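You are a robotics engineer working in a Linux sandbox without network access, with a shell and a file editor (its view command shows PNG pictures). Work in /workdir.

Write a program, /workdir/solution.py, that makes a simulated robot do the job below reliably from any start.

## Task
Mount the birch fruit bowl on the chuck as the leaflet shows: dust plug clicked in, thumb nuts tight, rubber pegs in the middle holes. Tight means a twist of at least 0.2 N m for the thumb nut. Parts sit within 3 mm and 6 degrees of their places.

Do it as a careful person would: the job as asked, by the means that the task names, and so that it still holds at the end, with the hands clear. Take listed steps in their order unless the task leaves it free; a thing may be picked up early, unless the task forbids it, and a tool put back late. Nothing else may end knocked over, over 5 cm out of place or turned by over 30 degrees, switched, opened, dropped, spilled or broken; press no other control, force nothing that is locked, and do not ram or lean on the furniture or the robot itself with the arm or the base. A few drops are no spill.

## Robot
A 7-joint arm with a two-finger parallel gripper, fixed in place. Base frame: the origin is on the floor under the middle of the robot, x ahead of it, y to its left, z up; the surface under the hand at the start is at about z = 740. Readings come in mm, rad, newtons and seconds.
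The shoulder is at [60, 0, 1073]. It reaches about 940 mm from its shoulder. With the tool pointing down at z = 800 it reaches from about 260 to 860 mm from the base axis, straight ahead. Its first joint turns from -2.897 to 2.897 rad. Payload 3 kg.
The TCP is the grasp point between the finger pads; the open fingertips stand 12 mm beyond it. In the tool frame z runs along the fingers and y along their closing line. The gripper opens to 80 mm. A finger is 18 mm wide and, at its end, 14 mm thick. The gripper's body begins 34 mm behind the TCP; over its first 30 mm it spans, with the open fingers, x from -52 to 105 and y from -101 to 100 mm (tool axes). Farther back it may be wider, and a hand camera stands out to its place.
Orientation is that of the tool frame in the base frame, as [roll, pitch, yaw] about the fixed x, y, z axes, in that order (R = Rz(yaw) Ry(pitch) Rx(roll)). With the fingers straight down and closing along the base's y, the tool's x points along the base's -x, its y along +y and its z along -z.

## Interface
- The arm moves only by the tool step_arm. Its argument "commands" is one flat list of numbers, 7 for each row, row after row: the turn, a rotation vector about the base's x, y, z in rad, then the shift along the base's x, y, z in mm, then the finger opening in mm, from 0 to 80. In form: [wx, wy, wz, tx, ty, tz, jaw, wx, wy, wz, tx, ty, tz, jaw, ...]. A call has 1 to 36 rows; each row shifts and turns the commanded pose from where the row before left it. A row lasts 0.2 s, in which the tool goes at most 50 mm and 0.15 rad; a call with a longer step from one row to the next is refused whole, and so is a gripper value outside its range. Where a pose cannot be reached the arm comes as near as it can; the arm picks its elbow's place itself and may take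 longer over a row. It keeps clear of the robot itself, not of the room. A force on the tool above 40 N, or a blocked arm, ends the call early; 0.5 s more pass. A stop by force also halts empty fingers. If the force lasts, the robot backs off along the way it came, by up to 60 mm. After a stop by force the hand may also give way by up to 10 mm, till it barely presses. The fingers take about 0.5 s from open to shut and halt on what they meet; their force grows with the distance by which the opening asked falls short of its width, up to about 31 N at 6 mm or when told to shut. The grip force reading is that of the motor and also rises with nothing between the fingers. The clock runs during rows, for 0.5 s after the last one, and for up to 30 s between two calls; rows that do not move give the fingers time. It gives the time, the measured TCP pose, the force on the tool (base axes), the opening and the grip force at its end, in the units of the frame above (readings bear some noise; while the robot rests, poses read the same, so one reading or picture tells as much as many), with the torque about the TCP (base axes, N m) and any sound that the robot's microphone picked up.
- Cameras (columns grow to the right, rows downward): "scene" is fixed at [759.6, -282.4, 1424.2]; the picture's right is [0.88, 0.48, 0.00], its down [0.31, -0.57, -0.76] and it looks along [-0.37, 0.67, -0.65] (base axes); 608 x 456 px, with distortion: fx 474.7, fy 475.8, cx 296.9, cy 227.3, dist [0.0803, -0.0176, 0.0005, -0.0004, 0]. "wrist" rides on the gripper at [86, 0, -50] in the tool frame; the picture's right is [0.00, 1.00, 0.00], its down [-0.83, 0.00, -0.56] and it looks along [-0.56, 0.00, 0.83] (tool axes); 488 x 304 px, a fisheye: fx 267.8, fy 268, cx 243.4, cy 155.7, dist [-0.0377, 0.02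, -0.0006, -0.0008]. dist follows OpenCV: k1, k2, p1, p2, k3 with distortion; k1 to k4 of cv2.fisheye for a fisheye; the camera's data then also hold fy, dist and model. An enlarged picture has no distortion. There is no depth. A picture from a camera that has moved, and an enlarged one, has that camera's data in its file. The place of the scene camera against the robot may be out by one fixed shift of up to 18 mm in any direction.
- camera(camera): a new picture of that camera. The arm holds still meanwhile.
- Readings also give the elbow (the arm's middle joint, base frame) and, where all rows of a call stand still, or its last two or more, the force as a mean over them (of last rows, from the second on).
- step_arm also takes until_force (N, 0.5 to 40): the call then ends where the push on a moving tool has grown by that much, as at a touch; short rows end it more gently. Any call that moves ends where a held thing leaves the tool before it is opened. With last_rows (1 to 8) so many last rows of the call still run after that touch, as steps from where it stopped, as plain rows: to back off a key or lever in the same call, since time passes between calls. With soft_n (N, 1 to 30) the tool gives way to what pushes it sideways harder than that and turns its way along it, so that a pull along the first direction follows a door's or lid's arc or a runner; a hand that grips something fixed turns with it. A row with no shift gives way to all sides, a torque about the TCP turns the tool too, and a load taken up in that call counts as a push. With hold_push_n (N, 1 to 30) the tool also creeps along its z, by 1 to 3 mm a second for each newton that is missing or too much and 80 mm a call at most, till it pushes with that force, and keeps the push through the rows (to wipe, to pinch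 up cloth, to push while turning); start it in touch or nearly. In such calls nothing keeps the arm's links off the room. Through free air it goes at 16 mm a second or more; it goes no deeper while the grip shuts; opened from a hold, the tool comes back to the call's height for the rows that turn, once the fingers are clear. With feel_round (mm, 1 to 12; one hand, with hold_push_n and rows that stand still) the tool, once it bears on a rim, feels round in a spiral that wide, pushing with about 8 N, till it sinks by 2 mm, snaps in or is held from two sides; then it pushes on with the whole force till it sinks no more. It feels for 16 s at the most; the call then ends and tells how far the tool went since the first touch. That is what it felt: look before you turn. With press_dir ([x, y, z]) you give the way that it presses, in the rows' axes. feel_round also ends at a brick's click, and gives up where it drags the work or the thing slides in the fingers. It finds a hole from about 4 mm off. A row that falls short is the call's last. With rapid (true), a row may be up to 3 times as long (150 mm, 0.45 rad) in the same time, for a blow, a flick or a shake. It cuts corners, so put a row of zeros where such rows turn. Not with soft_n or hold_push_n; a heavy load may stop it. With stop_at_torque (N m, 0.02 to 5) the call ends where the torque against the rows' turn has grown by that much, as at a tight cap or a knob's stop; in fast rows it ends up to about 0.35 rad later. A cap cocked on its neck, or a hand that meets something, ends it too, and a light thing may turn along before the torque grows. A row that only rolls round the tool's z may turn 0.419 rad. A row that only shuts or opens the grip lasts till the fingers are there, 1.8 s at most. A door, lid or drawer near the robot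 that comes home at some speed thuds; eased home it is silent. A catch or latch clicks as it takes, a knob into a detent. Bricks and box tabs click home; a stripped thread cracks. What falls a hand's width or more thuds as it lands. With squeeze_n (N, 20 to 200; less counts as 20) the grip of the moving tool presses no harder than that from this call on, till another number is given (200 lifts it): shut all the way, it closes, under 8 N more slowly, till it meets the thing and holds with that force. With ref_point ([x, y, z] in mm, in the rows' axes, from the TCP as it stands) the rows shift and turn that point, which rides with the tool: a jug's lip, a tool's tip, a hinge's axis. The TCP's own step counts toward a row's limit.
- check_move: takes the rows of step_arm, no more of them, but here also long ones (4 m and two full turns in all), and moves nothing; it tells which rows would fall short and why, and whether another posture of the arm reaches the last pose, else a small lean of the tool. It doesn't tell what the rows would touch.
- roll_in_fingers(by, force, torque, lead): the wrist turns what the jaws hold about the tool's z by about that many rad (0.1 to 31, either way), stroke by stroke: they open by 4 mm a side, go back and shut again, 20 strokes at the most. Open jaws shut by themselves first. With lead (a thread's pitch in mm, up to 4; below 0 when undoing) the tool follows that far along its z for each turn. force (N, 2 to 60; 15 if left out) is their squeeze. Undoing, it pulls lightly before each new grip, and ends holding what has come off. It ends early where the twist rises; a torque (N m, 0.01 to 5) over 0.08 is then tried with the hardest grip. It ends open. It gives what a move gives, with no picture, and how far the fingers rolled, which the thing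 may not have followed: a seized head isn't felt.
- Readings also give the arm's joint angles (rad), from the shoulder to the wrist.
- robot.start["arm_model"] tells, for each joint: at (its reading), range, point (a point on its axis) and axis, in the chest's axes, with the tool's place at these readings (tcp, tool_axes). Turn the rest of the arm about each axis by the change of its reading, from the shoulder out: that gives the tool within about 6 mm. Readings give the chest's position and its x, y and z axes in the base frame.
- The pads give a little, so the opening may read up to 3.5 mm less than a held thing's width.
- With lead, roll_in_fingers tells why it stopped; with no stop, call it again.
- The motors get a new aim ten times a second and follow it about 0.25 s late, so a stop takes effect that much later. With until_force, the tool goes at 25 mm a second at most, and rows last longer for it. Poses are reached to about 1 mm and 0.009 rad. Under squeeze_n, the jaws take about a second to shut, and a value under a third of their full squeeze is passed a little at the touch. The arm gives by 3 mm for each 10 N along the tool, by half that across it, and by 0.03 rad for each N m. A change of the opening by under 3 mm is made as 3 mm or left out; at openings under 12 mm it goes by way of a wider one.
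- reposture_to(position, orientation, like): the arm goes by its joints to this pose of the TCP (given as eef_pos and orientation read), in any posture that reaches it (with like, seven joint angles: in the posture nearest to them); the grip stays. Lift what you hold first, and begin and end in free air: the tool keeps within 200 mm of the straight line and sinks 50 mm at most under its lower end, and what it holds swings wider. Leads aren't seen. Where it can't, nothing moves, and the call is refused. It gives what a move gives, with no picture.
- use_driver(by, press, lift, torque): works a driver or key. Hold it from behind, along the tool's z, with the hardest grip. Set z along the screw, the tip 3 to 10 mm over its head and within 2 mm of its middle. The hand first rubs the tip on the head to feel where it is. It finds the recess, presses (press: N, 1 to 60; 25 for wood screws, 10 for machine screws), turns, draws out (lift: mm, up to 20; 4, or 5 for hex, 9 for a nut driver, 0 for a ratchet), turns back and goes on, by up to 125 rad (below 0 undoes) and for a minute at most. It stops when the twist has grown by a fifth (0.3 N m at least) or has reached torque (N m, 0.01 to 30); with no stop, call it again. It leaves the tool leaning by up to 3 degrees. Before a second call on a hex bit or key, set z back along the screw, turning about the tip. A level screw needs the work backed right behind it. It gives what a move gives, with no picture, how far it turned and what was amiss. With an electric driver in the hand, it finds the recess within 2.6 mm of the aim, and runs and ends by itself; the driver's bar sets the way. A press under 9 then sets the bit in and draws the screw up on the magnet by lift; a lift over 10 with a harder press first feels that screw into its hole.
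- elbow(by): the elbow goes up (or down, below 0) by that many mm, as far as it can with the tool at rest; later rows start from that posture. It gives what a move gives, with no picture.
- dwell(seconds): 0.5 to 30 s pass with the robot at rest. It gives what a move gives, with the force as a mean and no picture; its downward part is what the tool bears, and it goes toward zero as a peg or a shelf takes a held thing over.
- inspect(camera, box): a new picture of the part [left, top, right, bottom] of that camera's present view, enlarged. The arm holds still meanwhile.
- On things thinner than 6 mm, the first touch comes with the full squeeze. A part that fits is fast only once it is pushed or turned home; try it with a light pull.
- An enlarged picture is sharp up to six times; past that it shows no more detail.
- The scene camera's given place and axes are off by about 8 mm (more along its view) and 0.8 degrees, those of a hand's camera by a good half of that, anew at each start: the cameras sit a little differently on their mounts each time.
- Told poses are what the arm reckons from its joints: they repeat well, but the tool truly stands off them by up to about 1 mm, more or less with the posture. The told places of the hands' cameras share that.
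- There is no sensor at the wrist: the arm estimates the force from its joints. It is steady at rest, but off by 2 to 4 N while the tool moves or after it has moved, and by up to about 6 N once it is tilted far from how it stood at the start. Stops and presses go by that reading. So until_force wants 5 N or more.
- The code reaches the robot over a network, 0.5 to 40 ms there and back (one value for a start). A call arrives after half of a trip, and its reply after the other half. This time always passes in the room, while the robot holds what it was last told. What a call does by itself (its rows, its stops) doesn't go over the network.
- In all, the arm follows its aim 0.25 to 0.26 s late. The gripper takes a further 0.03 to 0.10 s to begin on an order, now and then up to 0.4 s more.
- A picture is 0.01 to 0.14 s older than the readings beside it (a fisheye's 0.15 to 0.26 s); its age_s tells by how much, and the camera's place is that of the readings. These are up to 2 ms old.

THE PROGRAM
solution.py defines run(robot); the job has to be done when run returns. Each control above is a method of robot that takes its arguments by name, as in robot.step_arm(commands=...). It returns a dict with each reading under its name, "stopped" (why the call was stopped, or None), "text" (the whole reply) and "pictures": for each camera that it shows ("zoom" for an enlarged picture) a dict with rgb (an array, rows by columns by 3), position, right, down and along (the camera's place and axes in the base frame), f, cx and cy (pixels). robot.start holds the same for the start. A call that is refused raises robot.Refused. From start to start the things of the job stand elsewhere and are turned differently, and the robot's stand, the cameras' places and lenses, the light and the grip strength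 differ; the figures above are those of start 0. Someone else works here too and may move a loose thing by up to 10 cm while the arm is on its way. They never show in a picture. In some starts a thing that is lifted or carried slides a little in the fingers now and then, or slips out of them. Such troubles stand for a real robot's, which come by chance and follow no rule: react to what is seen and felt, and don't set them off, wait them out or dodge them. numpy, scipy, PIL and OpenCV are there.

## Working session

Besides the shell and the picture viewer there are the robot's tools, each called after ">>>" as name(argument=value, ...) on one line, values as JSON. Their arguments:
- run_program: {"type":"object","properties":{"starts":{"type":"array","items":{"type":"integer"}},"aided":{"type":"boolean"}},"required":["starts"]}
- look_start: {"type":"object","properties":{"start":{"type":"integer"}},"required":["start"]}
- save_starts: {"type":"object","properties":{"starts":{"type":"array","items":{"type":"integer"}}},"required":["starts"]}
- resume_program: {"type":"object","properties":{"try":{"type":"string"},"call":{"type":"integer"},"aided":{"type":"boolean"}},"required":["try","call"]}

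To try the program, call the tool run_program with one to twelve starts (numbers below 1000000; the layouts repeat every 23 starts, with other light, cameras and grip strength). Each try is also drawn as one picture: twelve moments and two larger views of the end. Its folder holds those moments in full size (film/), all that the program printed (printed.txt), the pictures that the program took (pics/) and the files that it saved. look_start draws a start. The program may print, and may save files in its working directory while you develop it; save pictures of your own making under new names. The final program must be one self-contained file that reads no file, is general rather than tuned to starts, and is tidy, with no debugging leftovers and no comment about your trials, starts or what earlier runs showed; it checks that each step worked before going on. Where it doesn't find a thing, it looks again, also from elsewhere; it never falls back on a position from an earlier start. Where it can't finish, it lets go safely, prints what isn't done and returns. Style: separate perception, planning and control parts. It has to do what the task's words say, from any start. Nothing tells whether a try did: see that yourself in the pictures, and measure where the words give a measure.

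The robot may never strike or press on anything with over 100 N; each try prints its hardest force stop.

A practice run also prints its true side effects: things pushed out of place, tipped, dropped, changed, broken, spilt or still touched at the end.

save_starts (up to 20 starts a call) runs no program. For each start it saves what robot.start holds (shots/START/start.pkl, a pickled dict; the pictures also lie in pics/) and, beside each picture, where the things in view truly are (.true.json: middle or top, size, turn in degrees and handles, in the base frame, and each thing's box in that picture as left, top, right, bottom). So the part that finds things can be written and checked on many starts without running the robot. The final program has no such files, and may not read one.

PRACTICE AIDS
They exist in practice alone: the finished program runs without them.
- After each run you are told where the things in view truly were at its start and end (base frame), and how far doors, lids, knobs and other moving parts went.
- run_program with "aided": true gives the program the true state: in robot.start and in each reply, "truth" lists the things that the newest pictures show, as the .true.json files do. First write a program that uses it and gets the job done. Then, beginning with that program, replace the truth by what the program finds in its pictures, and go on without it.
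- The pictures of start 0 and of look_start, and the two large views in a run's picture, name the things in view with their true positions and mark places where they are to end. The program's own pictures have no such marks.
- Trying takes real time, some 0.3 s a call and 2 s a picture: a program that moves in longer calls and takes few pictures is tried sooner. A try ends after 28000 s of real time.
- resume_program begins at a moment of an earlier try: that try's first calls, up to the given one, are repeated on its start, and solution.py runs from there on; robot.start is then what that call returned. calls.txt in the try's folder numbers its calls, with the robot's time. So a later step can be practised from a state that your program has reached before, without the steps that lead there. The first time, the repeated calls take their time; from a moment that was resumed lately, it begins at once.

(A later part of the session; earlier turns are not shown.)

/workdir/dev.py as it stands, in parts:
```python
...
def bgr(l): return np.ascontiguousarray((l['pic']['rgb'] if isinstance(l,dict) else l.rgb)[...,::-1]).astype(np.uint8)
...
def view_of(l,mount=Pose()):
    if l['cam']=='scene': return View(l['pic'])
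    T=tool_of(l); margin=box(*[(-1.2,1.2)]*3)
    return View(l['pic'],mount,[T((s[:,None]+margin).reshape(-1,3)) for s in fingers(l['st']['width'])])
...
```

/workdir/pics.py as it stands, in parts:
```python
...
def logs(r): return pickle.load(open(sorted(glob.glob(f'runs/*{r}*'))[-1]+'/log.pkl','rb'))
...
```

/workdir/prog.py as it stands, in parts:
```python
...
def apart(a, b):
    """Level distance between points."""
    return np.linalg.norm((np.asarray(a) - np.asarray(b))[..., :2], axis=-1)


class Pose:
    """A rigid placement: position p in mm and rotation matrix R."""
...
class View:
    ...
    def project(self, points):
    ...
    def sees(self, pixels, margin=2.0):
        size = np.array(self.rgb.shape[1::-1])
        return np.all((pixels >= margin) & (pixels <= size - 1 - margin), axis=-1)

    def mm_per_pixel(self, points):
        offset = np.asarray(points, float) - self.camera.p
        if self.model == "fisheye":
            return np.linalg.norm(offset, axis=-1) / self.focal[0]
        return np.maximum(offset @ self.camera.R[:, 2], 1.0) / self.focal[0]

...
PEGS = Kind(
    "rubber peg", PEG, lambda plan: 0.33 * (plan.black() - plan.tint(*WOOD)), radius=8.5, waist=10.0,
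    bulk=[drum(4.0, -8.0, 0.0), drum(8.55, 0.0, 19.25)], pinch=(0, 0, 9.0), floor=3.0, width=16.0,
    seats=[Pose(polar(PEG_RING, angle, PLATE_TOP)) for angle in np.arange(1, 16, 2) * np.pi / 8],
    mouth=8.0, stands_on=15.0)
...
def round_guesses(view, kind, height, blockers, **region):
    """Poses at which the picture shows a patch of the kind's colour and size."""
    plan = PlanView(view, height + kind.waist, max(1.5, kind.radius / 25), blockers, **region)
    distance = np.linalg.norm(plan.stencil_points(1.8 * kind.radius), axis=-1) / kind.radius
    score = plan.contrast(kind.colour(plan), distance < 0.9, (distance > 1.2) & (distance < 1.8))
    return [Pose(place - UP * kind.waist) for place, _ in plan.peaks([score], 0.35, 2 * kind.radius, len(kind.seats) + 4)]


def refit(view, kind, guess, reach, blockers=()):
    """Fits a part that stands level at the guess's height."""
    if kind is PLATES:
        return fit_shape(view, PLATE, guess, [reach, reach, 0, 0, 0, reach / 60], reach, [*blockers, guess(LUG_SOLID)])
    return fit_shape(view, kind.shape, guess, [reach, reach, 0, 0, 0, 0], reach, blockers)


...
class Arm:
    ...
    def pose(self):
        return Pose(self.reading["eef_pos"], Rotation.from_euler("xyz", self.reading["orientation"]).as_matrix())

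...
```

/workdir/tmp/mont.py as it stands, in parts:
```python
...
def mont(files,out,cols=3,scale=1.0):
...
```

```bash
cd /workdir && cat src/50_plan.py src/60_arm.py src/65_scout.py
```

```text
# ============================================================================
# Planning
# ============================================================================

UPPER_ARM, FOREARM, FOREARM_CRANK = 326.6, 392.8, 0.212
ARM_FOLDED, ARM_STRETCHED = 175.0, 711.0    # range of the wrist's distance from the shoulder
WRIST_BACK, WRIST_ASIDE = 207.0, 88.0       # the wrist's place against the TCP
WRIST_MIDDLE, WRIST_SWING = 0.785, 2.8      # range of wrist_angle
WRIST_BACKBEND = 0.55
EASY_REACH = 500.0
PITCHES = (0.0, 0.15, -0.15, 0.3, -0.3, -0.4, 0.45, 0.55, 0.65, 0.75, 0.85)
PITCH_COST = 25.0
TAKE_SLACK, LEAVE_SLACK = 16.0, 9.0         # opening beyond a part's width
HOVER = 55.0
HAND_BODY = [Solid(grown(corners, (5.0, 5.0, 3.0))) for corners in (
    box((-32, 32), (-102, 102), (-100, -34)), box((-52, 0), (-22, 22), (-100, -34)),
    box((32, 105), (-18, 18), (-100, -34)), lathe((65, -280), (65, -100), count=8))]

Spare = collections.namedtuple("Spare", "length angle")
Transfer = collections.namedtuple("Transfer", "cost hand held way_out goal")


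def hand_solids(opening):
    return HAND_BODY + [Solid(grown(piece, (1.5, 1.5, 0.0))) for piece in fingers(opening)]


def load_solids(kind, held):
    """A part as solids in the tool frame."""
    return [Solid(held(solid.corners)) for solid in kind.bulk]


def backed(hand, distance):
    return hand @ Pose((0.0, 0.0, -distance))


def wrist_angle(pose):
    """The tool's heading against its bearing from the shoulder, on the branch that the wrist can reach."""
    return wrap(pose.heading - bearing(pose.p - SHOULDER) - WRIST_MIDDLE) + WRIST_MIDDLE


def reach(poses):
    """What the arm, with its elbow up, has to spare at the worst of these tool poses: mm of reach and rad at the wrist."""
    axes = np.array([pose.R for pose in poses])
    along = axes[..., 2]
    flange = np.array([pose.p for pose in poses]) - WRIST_BACK * along - SHOULDER
    wrist = flange - WRIST_ASIDE * unit(flange * [1, 1, 0])
    for _ in range(3):
        stretch, outward = np.linalg.norm(wrist, axis=1), unit(wrist * [1, 1, 0])
        bend = np.arccos(np.clip((FOREARM ** 2 + stretch ** 2 - UPPER_ARM ** 2) / (2 * FOREARM * stretch), -1, 1))
        slope = (np.arcsin(wrist[:, 2] / stretch) - bend - FOREARM_CRANK)[:, None]
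        forearm = outward * np.cos(slope) + UP * np.sin(slope)
        hinge = unit(np.cross(forearm, along))
        hinge *= np.sign(np.cross(outward, hinge)[:, 2:])
        wrist = flange - WRIST_ASIDE * np.cross(along, hinge)
    swing = abs(wrap(angle_about(along, axes[..., 1], hinge) - WRIST_MIDDLE))
    return Spare(np.min([ARM_STRETCHED - stretch, 0.3 * (stretch - ARM_FOLDED)]),
                 np.min([WRIST_SWING - swing, WRIST_BACKBEND + angle_about(hinge, forearm, along)]))


def between(start, goal, step):
    """Poses along the straight line to the goal; the wrist turns the way round that its range allows."""
    swing = wrist_angle(goal) - wrist_angle(start) + wrap(bearing(goal.p - SHOULDER) - bearing(start.p - SHOULDER))
    tip = Rotation.from_matrix(turn(-UP * swing) @ goal.R @ start.R.T).as_rotvec()
    count = int(max(1, np.ceil(np.linalg.norm(goal.p - start.p) / step), np.ceil((abs(swing) + np.linalg.norm(tip)) / 0.14)))
    return [Pose(start.p + (goal.p - start.p) * t, turn(UP * swing * t) @ turn(tip * t) @ start.R)
            for t in np.arange(1, count + 1) / count]


def trace(path, step):
    return [pose for start, goal in zip(path, path[1:]) for pose in between(start, goal, step)]


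class Room:
    """The free space over the bench."""

    FAR = 25.0

    def __init__(self, bench, without=None):
        self.points, self.table = bench.skin(without), bench.table

    def gap(self, solids, pose):
        """The least distance, up to FAR, from the solids at this pose to anything on the bench, or to its top."""
        corners = pose(np.concatenate([solid.corners for solid in solids]))
        points = (self.within(self.points, corners) - pose.p) @ pose.R
        gaps = [solid.distance(self.within(points, solid.corners)).min(initial=self.FAR) for solid in solids]
        return min(*gaps, corners[:, 2].min() - self.table)

    def within(self, points, corners):
        for axis in (2, 1, 0):
            along = points[:, axis]
            points = points[(along > corners[:, axis].min() - self.FAR) & (along < corners[:, axis].max() + self.FAR)]
        return points

    def passable(self, solids, poses, margin=0.0):
        return reach(poses).length > -2.0 and all(self.gap(solids, pose) > margin for pose in poses)


def plan_route(room, solids, start, goal):
    """Poses that lead up, across and down to the goal, no higher than is needed; None if there are none."""
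    for margin, rise, pull in itertools.product((18.0, 3.0), np.arange(0.0, 330.0, 20.0), (0.0, 1.0)):
        height = max(start.p[2], goal.p[2]) + rise
        first, last = (pose.raised(height - pose.p[2]) for pose in (start, goal))
        across = [first, *between(first, last, 20.0)]
        middle = across[len(across) // 2]
        outward = (middle.p - SHOULDER) * [1, 1, 0]
        middle = middle.moved(pull * (EASY_REACH * unit(outward) - outward))
        if room.passable(solids, trace([first, middle, last], 20.0), margin):
            return [first, middle, last, goal]
    return None


def plan_way_out(room, solids, hand):
    """Poses that bring a gripped part to where it can rise freely, or None."""
    shifts = [np.zeros(3), *(polar(distance, angle) for distance in (25, 50, 80, 120) for angle in np.arange(12) * np.pi / 6)]
    for shift, rise in itertools.product(shifts, (12.0, 22.0, 6.0)):
        way = [hand.raised(rise), hand.raised(rise).moved(shift)]
        if room.passable(solids, trace([*way, way[1].raised(110.0)], 12.0), 3.0):
            return way
    return None


def hand_on(part, heading, pitch):
    """The tool pose that pinches a part near the fingertips."""
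    pose = Pose.tool(part.spot, heading, pitch)
    lowest = pose(box((-9, 9), (0,), (6,)))[:, 2].min()
    return backed(pose, 6.0).raised(max(0.0, part.pose.p[2] + part.kind.floor - lowest))


def grips(part, pitch):
    """Tool poses that take a part, each with the part's pose in the tool frame and a cost.

    A plate may be taken askew, by two corners of its lug.
    """
    if part.kind is not PLATES:
        return [(hand, hand.inverse() @ part.pose, 0.0)
                for hand in (hand_on(part, heading, pitch) for heading in np.arange(24) * np.pi / 12)]
    return [(hand_on(part, heading + skew, pitch), hand_on(part, heading, pitch).inverse() @ part.pose, 90.0 * abs(skew))
            for heading in part.pose.yaw + QUARTERS for skew in (0.0, 0.35, -0.35)]


def awkwardness(room, solids, hand):
    """How unfit a tool pose is for taking or leaving a part; infinite if the hand can't get there and away."""
    approach = [*(backed(hand, distance) for distance in np.linspace(0.0, HOVER, 4)),
                *(backed(hand, HOVER).raised(height) for height in (30.0, 70.0))]
    spare = reach(approach)
    if spare.length < 0 or spare.angle < -0.7 or not room.passable(solids, approach):
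        return np.inf
    shortfalls = (15.0 - room.gap(HAND_BODY, hand), 8.0 - room.gap(solids[len(HAND_BODY):], hand.raised(6.0)),
                  0.5 * (15.0 - spare.length), 30.0 * (0.25 - spare.angle))
    return np.maximum(shortfalls, 0.0).sum() + abs(wrist_angle(hand) - 0.3)


def plan_landing(room, kind, held, goals):
    """The cost of the handiest tool pose that leaves a part, held in this way, at one of the goals, and that pose."""
    solids, least, best = hand_solids(kind.width + LEAVE_SLACK), np.inf, None
    for rank, goal in enumerate(goals):
        for spin in [0.0] if kind is PLATES else np.arange(16) * np.pi / 8:
            hand, cost = goal @ Pose.level((0, 0, 0), spin) @ held.inverse(), 12.0 * rank / len(goals)
            if cost < least and (cost := cost + awkwardness(room, solids, hand)) < least:
                least, best = cost, hand
    return least, best


def plan_transfer(bench, part, goals, tool, failed=()):
    """The handiest way to take a part and leave it at one of the goal poses; None if there is none.

    Grips like the tool's present pose are preferred, and grips like those that have failed are avoided.
    """
    kind, room = part.kind, Room(bench, part)
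    taking, holding = hand_solids(kind.width + TAKE_SLACK), hand_solids(kind.width)
    best = Transfer(np.inf, None, None, None, None)
    for pitch in PITCHES:
        if PITCH_COST * abs(pitch) >= best.cost:
            break
        options = [(cost + PITCH_COST * abs(pitch) + awkwardness(room, taking, hand) + np.linalg.norm(tool.turn_to(hand)) ** 0.5
                    + sum(20.0 for bad in failed if apart(bad.p, hand.p) < 20 and np.linalg.norm(bad.turn_to(hand)) < 0.3),
                    hand, held) for hand, held, cost in grips(part, pitch)]
        landing = None
        for cost, hand, held in sorted(options, key=lambda option: option[0])[:6]:
            if cost >= best.cost:
                break
            if landing is None or kind is PLATES:
                extra, leaving = plan_landing(room, kind, held, goals)
                landing = extra, leaving and leaving @ held
            way_out = cost + landing[0] < best.cost and plan_way_out(room, holding + load_solids(kind, held), hand)
            if way_out:
                best = Transfer(cost + landing[0], hand, held, way_out, landing[1])
    return best if best.hand else None


def plan_rests(bench, part):
    """Free places on the bench to set a part down, from where it is easily taken again; the best first."""
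    kind = part.kind
    if kind.stands_on:
        empty = [holder for holder in bench.holders if all(apart(holder.p, other.spot) > 10 for other in bench.loose)]
        return sorted(empty, key=lambda holder: apart(holder.p, SHOULDER))
    known = Solid(grown(np.concatenate(bench.footprints), (0, 0, 100.0)))
    spots = lattice(np.arange(-BENCH_RADIUS, BENCH_RADIUS, 15.0)).reshape(-1, 3) + bench.chuck.p - UP * JAW_HEIGHT
    size = 1.5 * kind.radius if kind is PLATES else kind.radius
    spots = spots[(known.distance(spots) < -size) & (apart(spots, bench.chuck.p) > PLATE_RADIUS + 90)]
    free = cKDTree(bench.skin(part)[:, :2]).query(spots[:, :2])[0] - size
    costs = (0.15 * apart(spots, part.spot) + 0.4 * np.maximum(abs(apart(spots, SHOULDER) - EASY_REACH) - 150, 0)
             - np.minimum(free, 40.0) - 0.3 * np.minimum(apart(spots, bench.chuck.p), 260.0))
    chosen = []
    for index in np.argsort(costs):
        if free[index] > 6.0 and len(chosen) < 4 and all(apart(spots[index], other) > 40 for other in chosen):
            chosen.append(spots[index])
    yaws = np.add.outer([-0.8, -0.15, -1.45], [0.0, np.pi]).ravel() if kind is PLATES else [0.0]
    return [Pose.level(spot, bearing(spot - SHOULDER) + yaw) @ Pose(np.multiply(kind.pinch, [-1, -1, 0]))
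            for spot in chosen for yaw in yaws]


def parts_in_the_way(bench, part, goal, tool):
    """The loose parts that would be much harder to take once this part and the others of its kind are on the chuck."""
    def cost(bench, other):
        plan = plan_transfer(bench, other, plan_rests(bench, other), tool)
        return plan.cost if plan else np.inf

    def future(other):
        return bench.dressed(part, [goal] if other.kind is part.kind else bench.free_seats(part.kind))

    return [other for other in bench.loose if other is not part and apart(other.spot, bench.chuck.p) < PLATE_RADIUS + 130
            and cost(future(other), other) > cost(bench, other) + 20.0]


def plan_next(bench, kind, tool):
    """The part to move next to get this kind onto the chuck, and whether it is only to be set aside."""
    parts = sorted((part for part in bench.loose if part.kind is kind),
                   key=lambda part: -apart(part.spot, SHOULDER) if kind is PEGS else apart(part.spot, bench.chuck.p))
    for part in parts:
        direct = plan_transfer(bench, part, bench.free_seats(kind), tool)
        if kind is not PEGS and (direct is None or direct.cost > 30.0):
            aside = plan_transfer(bench, part, plan_rests(bench, part), tool)
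            if aside and (direct is None or aside.cost < direct.cost - 20.0):
                return part, True
        if direct:
            in_the_way = parts_in_the_way(bench, part, direct.goal, tool) if kind is PLATES else []
            return (in_the_way[0], True) if in_the_way else (part, False)
    return parts[0], True


def plan_station(lens, point, height, side=0.0):
    """A tool pose from which the hand camera looks down on a point from this height."""
    heading = bearing(point - SHOULDER) + side
    poses = [aimed_at(lens, point, heading, height / np.cos(0.59 - pitch), pitch) for pitch in (0.3, 0.45, 0.15, 0.0, -0.15)]
    return max(poses, key=lambda pose: min(reach([pose]).length, 10.0))


def aimed_at(lens, point, heading, distance, pitch):
    """The tool pose that has the point in the middle of the hand camera's picture."""
    pose = Pose.tool((0, 0, 0), heading, pitch)
    return Pose(point - (pose @ lens)([0.0, 0.0, distance]), pose.R)

# ============================================================================
# Control: the arm, its gripper and its cameras
# ============================================================================

WRIST_PLAY = 0.013


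class Arm:
    """Moves the tool by measured poses and keeps the latest readings."""

    def __init__(self, robot):
        self.robot = robot
        self.reading = robot.start
        self.opening = 80.0
        self.mount = Pose()
        self.at_rest = True
        self.asked = self.pose
        self.first_view = View(robot.camera(camera="wrist")["pictures"]["wrist"])
        self.told_lens = self.pose.inverse() @ self.first_view.told

    @property
    def pose(self):
        return Pose(self.reading["eef_pos"], Rotation.from_euler("xyz", self.reading["orientation"]).as_matrix())

    @property
    def width(self):
        return self.reading["width"]

    @property
    def heard(self):
        return "heard:" in self.reading["text"]

    def run(self, steps, **options):
        """Runs rows of (turn, shift). Returns why they ended early, or None."""
        rows = [[*map(float, step), float(self.opening)] for step in steps]
        for first in range(0, len(rows), 36):
            self.reading = self.robot.step_arm(commands=sum(rows[first:first + 36], []), **options)
            self.at_rest = not np.any(rows[-1][:6])
            if "out of reach" in self.reading["text"]:
                return "out of reach"
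            if self.reading["stopped"]:
                return self.reading["stopped"]
        return None

    def move(self, *goals, step=40.0, rest=1, **options):
        """Goes through the poses on straight lines, `step` mm a row."""
        poses = [self.pose]
        if np.linalg.norm(poses[0].turn_to(self.asked)) < WRIST_PLAY:
            poses = [Pose(poses[0].p, self.asked.R)]
        for goal in goals:
            poses += between(poses[-1], goal, step)
        self.asked = poses[-1]
        steps = [np.r_[a.turn_to(b), b.p - a.p] for a, b in zip(poses, poses[1:])]
        return self.run(steps + [np.zeros(6)] * rest, **options)

    def spin(self, angle, step, sink=0.0, **options):
        """Turns about the vertical, after one row for the fingers."""
        count = int(np.ceil(abs(angle) / step))
        self.asked = self.asked.moved(np.zeros(3), UP * angle)
        return self.run([np.zeros(6)] + [np.r_[UP * angle, -UP * sink] / count] * count, **options)

    def raise_elbow(self):
        """Brings the elbow back up where turning the hand has swung it aside."""
        if abs(self.reading["joint angles"][2]) > 0.45:
            self.reading = self.robot.elbow(by=150)

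    def wait(self, rows=2, **options):
        return self.run([np.zeros(6)] * rows, **options)

    def grip(self, opening, **options):
        self.opening = opening
        self.wait(2, **options)

    def look(self, points=None):
        """A picture from the hand, enlarged to hold the points if any are given."""
        if not self.at_rest:
            self.wait(1)
        if points is None:
            picture = self.robot.camera(camera="wrist")["pictures"]["wrist"]
        else:
            picture = self.robot.inspect(camera="wrist", box=self.box_round(points))["pictures"]["zoom"]
        return View(picture, self.mount, [self.pose(grown(piece, 1.2)) for piece in fingers(self.width)])

    def box_round(self, points):
        view = self.preview()
        pixels, size = view.project(points), np.array(view.rgb.shape[1::-1])
        low, high = np.clip(pixels.min(axis=0), 0, size), np.clip(pixels.max(axis=0), 0, size)
        half = np.maximum(high - low, 60) / 2
        middle = np.clip((low + high) / 2, half, size - half)
        return [int(round(v)) for v in (*(middle - half), *(middle + half))]

    def preview(self):
        """The hand camera's present place and lens, without taking a picture."""
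        view = copy.copy(self.first_view)
        view.camera = self.pose @ self.lens
        return view

    @property
    def lens(self):
        """The hand camera's pose in the tool frame."""
        return self.told_lens @ self.mount

# ============================================================================
# Control: looking round
# ============================================================================

TABLE_HEIGHT = 740.0
SURVEY_HEIGHT = 390.0       # of the camera over the bench; the hand then clears the leaflet
SURVEY_POINTS = ((430, -0.15), (430, -0.65), (720, -0.6), (720, -0.2), (720, 0.2), (720, 0.6), (430, 0.85), (430, 0.35))
CHUCK_VIEWS = ((-1.4, 0.0), (-0.9, 0.45), (0.0, 0.55), (0.0, -0.3), (1.57, 0.0), (1.57, 0.45), (2.9, 0.4), (3.1, -0.1))


class Trouble(Exception):
    """A step has not worked."""


def about_shoulder(radius, angle, z):
    return SHOULDER * [1, 1, 0] + polar(radius, angle, z)


def survey_stations(arm, chuck, offset=0.0):
    ahead, table = bearing(chuck.p - SHOULDER), chuck.p[2] - JAW_HEIGHT
    return [plan_station(arm.lens, about_shoulder(radius, ahead + side + offset, table), SURVEY_HEIGHT)
            for radius, side in SURVEY_POINTS]


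def look_from(arm, pose, points=None):
    """A picture from a pose that is reached through free air."""
    arm.move(pose)
    arm.raise_elbow()
    return arm.look(points)


def spot_chuck(arm):
    """The chuck's rough pose: guessed from the fixed camera, else swept for, and confirmed from the hand."""
    height = TABLE_HEIGHT + JAW_HEIGHT
    guesses = [fit.pose.p for fit in find_chuck(View(arm.robot.start["pictures"]["scene"]), height)[:2]]
    for guess in guesses + [about_shoulder(560, angle, height) for angle in (0.0, -0.5, 0.5, 1.0, -1.0)]:
        station = plan_station(arm.lens, np.r_[guess[:2], height], SURVEY_HEIGHT - JAW_HEIGHT)
        fits = find_chuck(look_from(arm, station), height)
        if fits and fits[0].support > 0.7:
            return Pose.level(np.r_[fits[0].pose.p[:2], height], fits[0].pose.yaw)
    raise Trouble("the chuck was not found")


def map_bench(arm):
    """Looks over the bench, calibrates the hand camera on the chuck and returns the map."""
    chuck = spot_chuck(arm)
    ahead, distance = bearing(chuck.p - SHOULDER), apart(chuck.p, SHOULDER)
    survey = [look_from(arm, station) for station in survey_stations(arm, chuck)]
    behind = grown(chuck.p + polar(260, ahead, 60), 170.0)
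    board = [look_from(arm, Pose.tool(about_shoulder(distance - 60, ahead + side, chuck.p[2] + 220), ahead - side, -0.3), behind)
             for side in (0.16, 0.0, -0.16)]
    arm.move(Pose.tool(chuck.p + UP * 220, ahead))
    close, calibration = [], None
    for stand_off in (190.0, 230.0):
        poses = [aimed_at(arm.lens, chuck.p, ahead + side, stand_off, pitch) for side, pitch in CHUCK_VIEWS]
        close += [look_from(arm, pose, chuck(ring(95, 0))) for pose in poses if min(reach([pose])) > 0]
        if calibration := calibrate(close + survey, chuck):
            break
    else:
        raise Trouble("the chuck was not seen clearly")
    arm.mount, chuck = calibration
    bench = Bench(chuck, find_leaflet([view.remounted(arm.mount) for view in board], chuck.p[2] - JAW_HEIGHT))
    for kind in sorted(KINDS, key=lambda kind: -kind.radius):
        bench.take_stock([view.remounted(arm.mount) for view in survey], kind, chuck.p, BENCH_RADIUS)
    return bench
```

```bash
cd /workdir && cat src/70_job.py; cat devrun.py; cat build.sh tr.sh pics.py dev.py
```

```text
# ============================================================================
# Control: the job
# ============================================================================

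TOUCH = 8.0                 # N
STROKE = 4.6                # the wrist's turn for each new grip on a nut
NUT_STROKES = 10            # six turns of thread, and the rest with the pads slipping on the seated nut
TIGHT = 0.2                 # N m
TRIES = 6


class Job:
    """Takes the parts to the chuck one by one, checks each, and sorts out what goes wrong."""

    def __init__(self, robot):
        self.arm = Arm(robot)
        self.bench = None
        self.load, self.held = None, None
        self.failed_grips, self.lost = [], []
        self.done = []

    def run(self):
        self.bench = map_bench(self.arm)
        for kind in KINDS:
            self.mount_all(kind)
            self.done.append(kind)

    def mount_all(self, kind):
        troubles = 0
        for _ in range(2 * len(kind.seats) + 2 * TRIES):
            try:
                self.tidy_up()
                if not self.bench.free_seats(kind):
                    return
                self.advance(kind)
            except Trouble as trouble:
                print(f"{kind.name}: {trouble}")
                troubles += 1
                if troubles == TRIES:
                    break
        raise Trouble(f"gave up at the {kind.name}")

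    def advance(self, kind):
        """Mounts one part of this kind, or sets one aside that can't go straight on or would be in the way."""
        if not any(part.kind is kind for part in self.bench.loose):
            self.search(kind)
        part, aside = plan_next(self.bench, kind, self.arm.pose)
        goal = self.take(part, plan_rests(self.bench, part) if aside else self.bench.free_seats(kind))
        if aside:
            self.set_aside(goal)
        else:
            self.put_on_chuck(goal)

    # ---- moving about

    def move(self, *goals, **options):
        stopped = self.arm.move(*goals, **options)
        self.check_load()
        return stopped

    def check_load(self):
        if self.load and abs(self.arm.width - self.load.kind.width) > 5.0:
            part, self.load = self.load, None
            self.lost.append(Part(part.kind, self.arm.pose @ self.held))
            raise Trouble(f"the {part.kind.name} slipped out of the fingers")

    def travel(self, goal):
        solids = hand_solids(self.arm.width) + (load_solids(self.load.kind, self.held) if self.load else [])
        route = plan_route(Room(self.bench), solids, self.arm.pose, goal)
        if route is None:
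            raise Trouble("there is no free way")
        if stopped := self.move(*route):
            raise Trouble(f"the arm stopped on its way: {stopped}")
        self.arm.raise_elbow()

    def back_off(self):
        self.move(backed(self.arm.pose, HOVER), step=25.0)

    def look_at(self, *parts, margin=20.0):
        return self.arm.look(grown(np.concatenate([corners for part in parts for corners in part.corners()]), margin))

    # ---- finding parts again

    def tidy_up(self):
        """After a trouble: sets down what is still held, and looks for what has gone from its place."""
        if self.load:
            _, hand = plan_landing(Room(self.bench), self.load.kind, self.held, plan_rests(self.bench, self.load))
            if hand is None:
                raise Trouble("there is no free place on the bench")
            self.set_aside(hand @ self.held)
        while self.lost:
            part = self.lost.pop()
            self.search_near(part.kind, np.r_[part.spot[:2], self.bench.table])

    def search_near(self, kind, point):
        self.arm.opening, missing, views = 80.0, self.bench.missing(kind), []
        for height, side in ((300.0, 0.0), (300.0, 1.3), (SURVEY_HEIGHT, -0.9)):
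            self.travel(plan_station(self.arm.lens, point, height, side))
            views.append(self.arm.look(grown(point, (150, 150, 0))))
            self.bench.take_stock(views, kind, point, 200.0)
            if self.bench.missing(kind) < missing:
                return

    def search(self, kind):
        """Looks over the whole bench, from other places each time, till a part of this kind is found."""
        self.arm.opening, views = 80.0, []
        for offset in (0.1, -0.1):
            for station in survey_stations(self.arm, self.bench.chuck, offset):
                self.travel(station)
                views.append(self.arm.look())
            self.bench.take_stock(views, kind, self.bench.chuck.p, BENCH_RADIUS + 100)
            if any(part.kind is kind for part in self.bench.loose):
                return
        raise Trouble(f"a {kind.name} was not found")

    def lose(self, part, why):
        self.bench.loose.remove(part)
        self.bench.ruled_out.append(part)
        self.lost.append(part)
        return Trouble(why)

    # ---- taking and leaving

    def line_up(self, part, goals):
        """Brings the open hand over a part, as seen from close by, and returns the plan for taking it."""
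        self.arm.opening, seen = part.kind.width + TAKE_SLACK, False
        for _ in range(5):
            plan = plan_transfer(self.bench, part, goals, self.arm.pose, self.failed_grips)
            if plan is None:
                raise Trouble(f"the {part.kind.name} can't be taken where it is")
            hover = backed(plan.hand, HOVER)
            if seen and apart(hover.p, self.arm.pose.p) < 15 and np.linalg.norm(hover.turn_to(self.arm.pose)) < 0.3:
                return plan
            self.failed_grips.append(plan.hand)
            self.travel(hover)
            self.failed_grips.pop()
            seen = self.bench.sight(self.look_at(part), part, 9.0)
            if not seen:
                raise self.lose(part, f"the {part.kind.name} is no longer where it was seen")
        raise Trouble(f"no settled way was found to take the {part.kind.name}")

    def take(self, part, goals):
        """Takes a part and lifts it clear. Returns the goal pose that suits the grip."""
        arm, plan = self.arm, self.line_up(part, goals)
        self.move(backed(plan.hand, HOVER - 15.0), plan.hand, until_force=TOUCH)
        if np.linalg.norm(arm.pose.p - plan.hand.p) > 3.5:
            self.failed_grips.append(plan.hand)
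            self.back_off()
            raise Trouble(f"the hand stopped short of the {part.kind.name}")
        arm.grip(0.0)
        if abs(arm.width - part.kind.width) > 3.0:
            arm.grip(part.kind.width + TAKE_SLACK)
            self.back_off()
            raise Trouble(f"the fingers did not shut on the {part.kind.name}")
        self.bench.loose.remove(part)
        slip = plan.hand.inverse()(arm.pose.p) * [1, 0, 1]
        self.load, self.held = part, Pose(plan.held.p - slip, plan.held.R)
        self.move(*plan.way_out, step=12.0, rest=0)
        return plan.goal

    def lower(self, goal, mouth, on_chuck):
        """Looks at the held part over its goal and lowers it till it rests. Returns by how much it fell short."""
        arm, part = self.arm, self.load
        self.travel(goal.raised(mouth + 14.0) @ self.held.inverse())
        part.pose = arm.pose @ self.held
        view = self.look_at(part, Part(part.kind, goal), margin=max(5.0, 45.0 - part.kind.radius))
        pose = sight_held(view, part, arm.pose)
        if pose is None:
            raise Trouble(f"the {part.kind.name} is not seen between the fingers")
        part.pose, self.held = pose, arm.pose.inverse() @ pose
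        if on_chuck:
            goal = self.bench.sight_chuck(view, part.corners()) @ self.bench.chuck.inverse() @ goal
        hand = goal @ self.held.inverse()
        self.move(hand.raised(mouth + 3.0), step=5.0)
        self.move(hand.raised(-1.5), step=4.0, until_force=TOUCH)
        if mouth and arm.pose.p[2] - hand.p[2] > 1.2:
            arm.wait(3, hold_push_n=10, feel_round=3, press_dir=[0, 0, -1])
            self.check_load()
        return arm.pose.p[2] - hand.p[2]

    def let_go(self):
        part, self.load = self.load, None
        part.pose = self.arm.pose @ self.held
        self.arm.grip(part.kind.width + LEAVE_SLACK)
        self.back_off()
        return part

    def set_aside(self, goal):
        self.lower(goal, self.load.kind.mouth if self.load.kind.stands_on else 0.0, on_chuck=False)
        part = self.let_go()
        part.pose = goal
        self.bench.loose.append(part)
        if not self.bench.sight(self.look_at(part), part, 6.0):
            raise self.lose(part, f"the {part.kind.name} did not stay where it was set down")

    def put_on_chuck(self, goal):
        kind = self.load.kind
        for _ in range(3):
            if self.lower(goal, kind.mouth - kind.proud, on_chuck=True) < 2.5:
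                break
            self.move(self.arm.pose.raised(kind.mouth + 10.0), step=15.0)
        else:
            raise Trouble(f"the {kind.name} does not go into its place")
        part = self.let_go()
        self.drive_home(part, goal.raised(-kind.proud))
        part.pose = goal.raised(-kind.proud)
        self.bench.mounted.append(part)

    # ---- making fast

    def height_over(self, part, seat):
        """Looks how far a part sits above its seat."""
        pose = self.bench.sight_placed(self.look_at(part), part)
        if pose is None or apart(pose.p, seat.p) > 2.5:
            self.lost.append(part)
            raise Trouble(f"the {part.kind.name} is not in its place")
        part.pose = pose
        return part.spot[2] - seat(part.kind.pinch)[2]

    def drive_home(self, part, seat):
        """Presses or screws a part home as its kind needs, and checks that it sits there."""
        part.pose = seat.raised(part.kind.proud)
        height = self.height_over(part, seat)
        for attempt in range(3):
            if part.kind is NUTS and (attempt == 0 or height > 2.0):
                self.screw_down(seat)
            elif part.kind is PLUGS and (attempt == 0 or height > 2.0) or part.kind is PEGS and height > 2.0:
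                self.press_down(part, seat)
            else:
                break
            part.pose = seat
            height = self.height_over(part, seat)
        if height > 2.0:
            self.bench.loose.append(part)
            raise Trouble(f"the {part.kind.name} sits {height:.0f} mm too high")

    def press_down(self, part, seat):
        """Presses on a part's top with the shut fingertips."""
        arm, top = self.arm, part.kind.skin[:, 2].max()
        home = Pose.tool(seat.p + UP * (top + 12.0), arm.pose.heading)
        arm.opening = 0.0
        self.move(home.raised(35.0), home.raised(part.pose.p[2] - seat.p[2] + 4.0), step=15.0)
        for force in (20.0, 33.0):
            self.move(home.raised(-2.0 - force / 2.5), step=1.5, until_force=force)
            if arm.heard:
                break
        self.move(home.raised(30.0), step=30.0, rest=0)
        arm.opening = part.kind.width + TAKE_SLACK
        self.move(home.raised(HOVER - 10.0), rest=2)

    def screw_down(self, seat):
        """Turns a nut clockwise by more than its thread is long, and on till it holds the wrist back twice running."""
        start = Pose.tool(seat.p + UP * 30.0, bearing(seat.p - SHOULDER) + WRIST_MIDDLE + STROKE / 2)
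        self.move(start.raised(35.0))
        self.arm.raise_elbow()
        self.move(start, step=12.0, until_force=TOUCH)
        for count in range(1, NUT_STROKES + 6):
            self.stroke(start, STROKE)
            if count >= NUT_STROKES and all(self.stroke(start, 1.6, stop_at_torque=TIGHT) for _ in range(2)):
                self.back_off()
                return
        self.back_off()
        raise Trouble("a thumb nut does not come tight")

    def stroke(self, start, angle, **options):
        """Grips, turns clockwise, lets go and turns back. Returns why the turn ended early, or None."""
        arm = self.arm
        arm.opening = 0.0
        stopped = arm.spin(-angle, 0.385, sink=angle / (2 * np.pi), **options)
        arm.opening = NUTS.width + LEAVE_SLACK
        arm.spin(wrist_angle(start) - wrist_angle(arm.pose), 0.385)
        arm.move(start, rest=0)
        return stopped

    # ---- the end

    def withdraw(self):
        """Sets down anything still held and brings the open hand clear."""
        try:
            if self.load:
                self.tidy_up()
        except Trouble:
            if self.load:
                self.arm.move(self.arm.pose.raised(self.bench.table - self.arm.pose.p[2]), until_force=TOUCH)
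        self.arm.grip(min(80.0, self.arm.width + TAKE_SLACK))
        self.arm.move(self.arm.pose.raised(100.0))


def run(robot):
    job = Job(robot)
    try:
        job.run()
        print("The bowl is mounted.")
    except (Trouble, robot.Refused) as trouble:
        print(f"Stopped: {trouble}. Not done: " + ", ".join(kind.name for kind in KINDS if kind not in job.done))
    job.withdraw()
"""dev wrapper: runs prog with tracing"""
import sys; sys.path.insert(0,'/workdir')
from dev import *
import prog, traceback, time
def run(robot):
    s=Spy(robot); state={}
    def wrapf(owner,name,show):
        f=getattr(owner,name)
        def g(*a,**k):
            r=f(*a,**k)
            try: show(r,*a,**k)
            except Exception as e: s.note('show failed',name,repr(e))
            return r
        setattr(owner,name,g)
    def rv(p): return (Rotation.from_matrix(p.R).as_rotvec()*1000).round()
    fits=[]
    def keep(what,view,kind,guess,res,**k):
        if s.log: s.log[-1].setdefault('fits',[]).append(dict(what=what,kind=KINDS.index(kind) if kind else None,guess=guess,res=res,mount=view.told.inverse()@view.camera,**k))
    wrapf(prog,'fit_shape',lambda r,*a,**k: fits.append(r))
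    def sup(n): return [(round(f.support,2),round(f.shown,2)) for f in fits[-n:]]
    def m(b,arm):
        state['b']=b; s.note('MAP mount',arm.mount.p,rv(arm.mount),'chuck',b.chuck.p,round(b.chuck.yaw,4),'missing',[b.missing(k) for k in KINDS],'fixtures',len(b.fixtures))
        s.extra=dict(mount=(arm.mount.p,arm.mount.R),chuck=(b.chuck.p,b.chuck.yaw))
    wrapf(prog,'map_bench',m)
    snaps=[]
    def nx(r,b,k,t):
        s.note('NEXT',r[0].kind.name,r[0].spot.round(),'aside' if r[1] else '')
        enc=lambda L:[(KINDS.index(p.kind),p.pose) for p in L]
        snaps.append(dict(n=s.n,chuck=b.chuck,fixtures=list(b.fixtures),footprints=list(b.footprints),holders=list(b.holders),loose=enc(b.loose),mounted=enc(b.mounted),tool=t))
        pickle.dump(snaps,open('snaps.pkl','wb'))
    wrapf(prog,'plan_next',nx)
    wrapf(Job,'line_up',lambda r,j,p,g: s.note(f'PLAN c{r.cost:.0f} pitch {np.pi-r.hand.lean:.2f} w {wrist_angle(r.hand):.1f} -> {wrist_angle(r.goal@r.held.inverse()):.1f} out {apart(r.way_out[1].p,r.hand.p):.0f} goal',r.goal.p.round()))
    wrapf(Bench,'sight',lambda r,b,v,p,re_: (s.note('SIGHT',p.kind.name,r,p.spot,sup(1)),keep('sight',v,p.kind,p.pose,fits[-1].pose)))
    def sh(r,v,p,t):
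        keep('held',v,p.kind,p.pose,r)
        s.note('HELD',p.kind.name,sup(2),*( [t.R.T@(r(p.kind.pinch)-p.spot),(t.R.T@p.pose.turn_to(r)*1000).round()] if r else ['NONE']))
    wrapf(prog,'sight_held',sh)
    wrapf(Bench,'sight_chuck',lambda r,b,v,bl: s.note('CHUCK',sup(1),r.p-b.chuck.p,round((r.yaw-b.chuck.yaw)*1000)))
    wrapf(Bench,'sight_placed',lambda r,b,v,p: (keep('placed',v,p.kind,p.pose,r),s.note('PLACED',p.kind.name,sup(3),*([r.p-p.pose.p,round(r.lean*1000)] if r else ['NONE']))))
    wrapf(Job,'lower',lambda r,*a,**k: s.note('LOWER short',round(r,1)))
    wrapf(Bench,'take_stock',lambda r,b,v,k,*a: s.note('STOCK',k.name,[p.spot[:2].round().tolist() for p in b.loose if p.kind is k]))
    def pr(*a): s.note('PRINT',*a); print(f"[{s.n}]",*a)
    prog.print=pr
    try: prog.run(s)
    except Exception: s.note(traceback.format_exc()); raise
    finally: s.save()
#!/bin/bash
cd /workdir; first=1; : > prog.py
for f in src/*.py; do [ $first = 1 ] || echo >> prog.py; first=0; cat $f >> prog.py; done
python3 - <<'P'
s=open('/workdir/prog.py').read().rstrip()+'\n'; open('/workdir/prog.py','w').write(s)
P
python3 -c "import prog"
#!/bin/bash
# usage: tr.sh run [from [to]] ; compact trace (N=1: notes only)
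R=$(ls -d runs/*$1* | tail -1)
awk -v a=${2:-0} -v b=${3:-99999} '/^[0-9]/{n=$1} n>=a&&n<=b' $R/trace.txt | grep -v ' inspect \| camera ' | { if [ -n "$N" ]; then awk '/^[0-9]/{n=$1} /^#/{print n,$0}'; else cat; fi; } | sed -E -e 's/step_arm //; s/the force on the tool changed by as much as was asked[^"]*/FORCE/; s/, /,/g; s/ q7 [-0-9.]*//; s/ T \[[^]]*\]//; s/\[.mean force: [^]]*\].\]//; s/ +/ /g; s/(\] )\[[-0-9.,]*\] F/\1F/' | cut -c1-${W:-200}
"""usage: pics.py run n1 n2 ... ; montage of logged pictures with fits"""
from dev import *
import glob
def logs(r): return pickle.load(open(sorted(glob.glob(f'runs/*{r}*'))[-1]+'/log.pkl','rb'))
def show(l,fits=True):
    im=bgr(l).copy()
    for f in l.get('fits',[]) if fits else []:
        v=view_of(l,f['mount']); sh=KINDS[f['kind']].shape
        draw(v,sh,f['guess'],im,(255,0,0))
        if f['res'] is not None: draw(v,sh,f['res'],im,(0,255,0))
    cv2.putText(im,str(l['n']),(3,15),0,0.55,(0,0,255),2); return im
if __name__=='__main__':
    ims=[]; import os
    for a in sys.argv[1:]:
        if 'start' in a: L={l['n']:l for l in logs(a)}
        else: ims.append(show(L[min(L,key=lambda n:abs(n-int(a)-0.1))]))
    mont(ims,'tmp/m.png',int(os.environ.get('C',3)),float(os.environ.get('S',1)))
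import sys, pickle, numpy as np
sys.path.insert(0,'/workdir')
from prog import *
np.set_printoptions(suppress=True,linewidth=200,precision=2)
STD=('t','eef_pos','orientation','contact_force','wrist_torque','width','grip_force','joint angles','stopped','text','truth','pictures','elbow','chest position','chest axes','arm_model',"joints allow a turn about the tool's z of")
class Spy:
    def __init__(s,robot,verbose=True):
        s.r=robot; s.start=robot.start; s.Refused=robot.Refused; s.log=[]; s.tag=''; s.extra=None; s.last=robot.start; s.n=0; s.f=open('trace.txt','w'); s.truth=robot.start.get('truth')
    def __getattr__(s,name):
        def call(**k):
            r=getattr(s.r,name)(**k); s.n+=1
            if 'truth' in r: s.truth=r['truth']
            if 'eef_pos' in r:
                s.last=r
                o={a:b for a,b in k.items() if a!='commands'}
                if 'commands' in k:
                    c=np.reshape(k['commands'],(-1,7)); o=f"{len(c)}r d={c[:,3:6].sum(0).round(1).tolist()} j={c[-1,6]:.0f} {o or ''}"
                ex=[l for l in r['text'].split('\n') if l.split(':')[0] not in STD]
                print(s.n,name,o,'-> t',r['t'],r['eef_pos'],r['orientation'],'F',r['contact_force'],'T',r['wrist_torque'],'w',r['width'],r['grip_force'],'q7',r['joint angles'][6],ex or '',file=s.f,flush=True)
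            else: print(s.n,name,k if name!='check_move' else r['text'],file=s.f,flush=True)
            for n,p in r.get('pictures',{}).items():
                s.log.append(dict(n=s.n,extra=s.extra,tag=s.tag,pic=p,cam=k.get('camera'),st={a:s.last[a] for a in STD[:8]},truth=r.get('truth')))
            return r
        return call
    def note(s,*a): print('#',*a,file=s.f,flush=True)
    def save(s): pickle.dump(s.log,open('log.pkl','wb'))
def cal0():
    p,R,cp,cy=pickle.load(open('/workdir/tmp/cal0.pkl','rb')); return Pose(p,R),Pose.level(cp,cy)
def cube(c,h): return np.array(c,float)+np.array(list(itertools.product((-h,h),repeat=3)))
def side(v,c,xr,zr,res,grid=5):
    c=np.array(c,float); d=unit((c-v.camera.p)*[1,1,0]); e=np.cross(d,UP)
    X,Z=np.meshgrid(np.arange(xr[0],xr[1],res),np.arange(zr[1],zr[0],-res))
    im=v.sample(v.rgb,v.project(c+X[...,None]*e+Z[...,None]*UP))[...,::-1].astype(np.uint8).copy()
    for x in np.arange(np.ceil(xr[0]/grid)*grid,xr[1],grid):
        for z in np.arange(np.ceil(zr[0]/grid)*grid,zr[1],grid): cv2.circle(im,(int(round((x-xr[0])/res)),int(round((zr[1]-z)/res))),1 if x and z else 2,(0,255,0),-1)
    return im
def bgr(l): return np.ascontiguousarray((l['pic']['rgb'] if isinstance(l,dict) else l.rgb)[...,::-1]).astype(np.uint8)
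sys.path.insert(0,'/workdir/tmp')
from mont import mont

def tool_of(l):
    st=l['st']; return Pose(st['eef_pos'],Rotation.from_euler('xyz',st['orientation']).as_matrix())
def view_of(l,mount=Pose()):
    if l['cam']=='scene': return View(l['pic'])
    T=tool_of(l); margin=box(*[(-1.2,1.2)]*3)
    return View(l['pic'],mount,[T((s[:,None]+margin).reshape(-1,3)) for s in fingers(l['st']['width'])])
def draw(v,shape,pose,im=None,col=(0,255,0),k=1):
    im=bgr(v).copy() if im is None else im
    p,n=shape.outline(v,pose)
    for q in v.project(pose(p)): cv2.circle(im,(int(round(q[0]*k)),int(round(q[1]*k))),0 if k<2 else 1,col,-1)
    return im
```

```bash
cd /workdir && ls runs/024_start52 && for s in 52 54 47; do echo == $s; N=1 W=260 ./tr.sh 024_start$s | grep 'STOCK rubber\|PRINT' | head -8; done; cat runs/024_start52/printed.txt | tail -30 | cut -c1-250
```

```text
calls.txt
film
film.png
log.pkl
pics
printed.txt
snaps.pkl
solution.py
trace.txt
== 52
47 # STOCK rubber peg [[544.0,-364.0],[546.0,-406.0],[494.0,-364.0],[596.0,-406.0],[595.0,-364.0],[445.0,-363.0],[494.0,-410.0]]
459 # STOCK rubber peg []
477 # STOCK rubber peg [[267.0,664.0]]
480 # PRINT rubber peg: the rubber peg is no longer where it was seen
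482 # STOCK rubber peg []
485 # STOCK rubber peg []
487 # STOCK rubber peg []
506 # STOCK rubber peg []
== 54
42 # STOCK rubber peg [[714.0,129.0],[679.0,93.0],[749.0,164.0],[784.0,199.0],[816.0,167.0],[780.0,132.0],[747.0,96.0]]
430 # STOCK rubber peg []
446 # STOCK rubber peg []
446 # PRINT rubber peg: a rubber peg was not found
462 # STOCK rubber peg []
480 # STOCK rubber peg []
480 # PRINT rubber peg: a rubber peg was not found
496 # STOCK rubber peg []
== 47
43 # STOCK rubber peg [[714.0,56.0],[750.0,92.0],[820.0,162.0],[783.0,59.0],[817.0,94.0],[784.0,127.0],[852.0,129.0]]
425 # STOCK rubber peg []
442 # STOCK rubber peg []
442 # PRINT rubber peg: a rubber peg was not found
458 # STOCK rubber peg []
476 # STOCK rubber peg [[747.0,25.0]]
502 # PRINT The bowl is mounted.
[481] rubber peg: the rubber peg is no longer where it was seen
[524] rubber peg: a rubber peg was not found
[558] rubber peg: a rubber peg was not found
[590] rubber peg: a rubber peg was not found
[626] rubber peg: a rubber peg was not found
[659] rubber peg: a rubber peg was not found
[659] Stopped: gave up at the rubber peg. Not done: rubber peg, fruit bowl
```

```bash
cd /workdir && cat > t_peg.py <<'E'
from pics import *
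import prog
ims=[]
for r,pt in (('024_start52',(445,-411)),('024_start54',(711,59)),('024_start47',(747,25))):
    L=logs(r); mount=Pose(*L[-1]['extra']['mount']); table=L[-1]['extra']['chuck'][0][2]-82
    P=np.array([*pt,table+25])
    c=[]
    for l in L:
        if l['cam']!='wrist' or l['pic'].get('model')!='fisheye': continue
        v=view_of(l,mount); px=v.project(P)
        if v.sees(px,25) and (l['n']<50 or l['n']>425): c.append((v.mm_per_pixel(P),l['n'],v,px))
    for early in (1,0):
      for _,n,v,px in sorted([x for x in c if (x[1]<50)==early],key=lambda x:x[0])[:3]:
        fits=[refit(v,PEGS,g,4.0) for g in round_guesses(v,PEGS,table+15,(),about=P,radius=150.) if apart(g.p,P)<15]
        print(r,n,round(_,2),[(f.pose.p.round(),round(f.support,2),round(f.shown,2)) for f in fits])
        x,y=px.astype(int); im=cv2.getRectSubPix(bgr(v),(80,80),(float(x),float(y))); im=cv2.resize(im,None,fx=3,fy=3,interpolation=cv2.INTER_CUBIC)
        cv2.putText(im,str(n),(3,15),0,0.55,(0,0,255),2); ims.append(im)
mont(ims,'tmp/m.png',6,1)
E
python3 t_peg.py
```

```text
024_start52 13 1.5 []
024_start52 1 1.53 []
024_start52 11 1.71 []
024_start52 616 1.4 []
024_start52 514 1.41 []
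024_start52 548 1.41 []
024_start54 9 1.37 []
024_start54 11 1.81 []
024_start54 7 1.85 []
024_start54 505 1.37 []
024_start54 570 1.37 []
024_start54 437 1.37 []
024_start47 11 1.38 []
024_start47 13 1.79 []
024_start47 7 2.14 []
024_start47 433 1.4 []
024_start47 467 1.4 [(array([747.,  25., 755.]), 0.93, 1.0)]
024_start47 449 1.46 []
```

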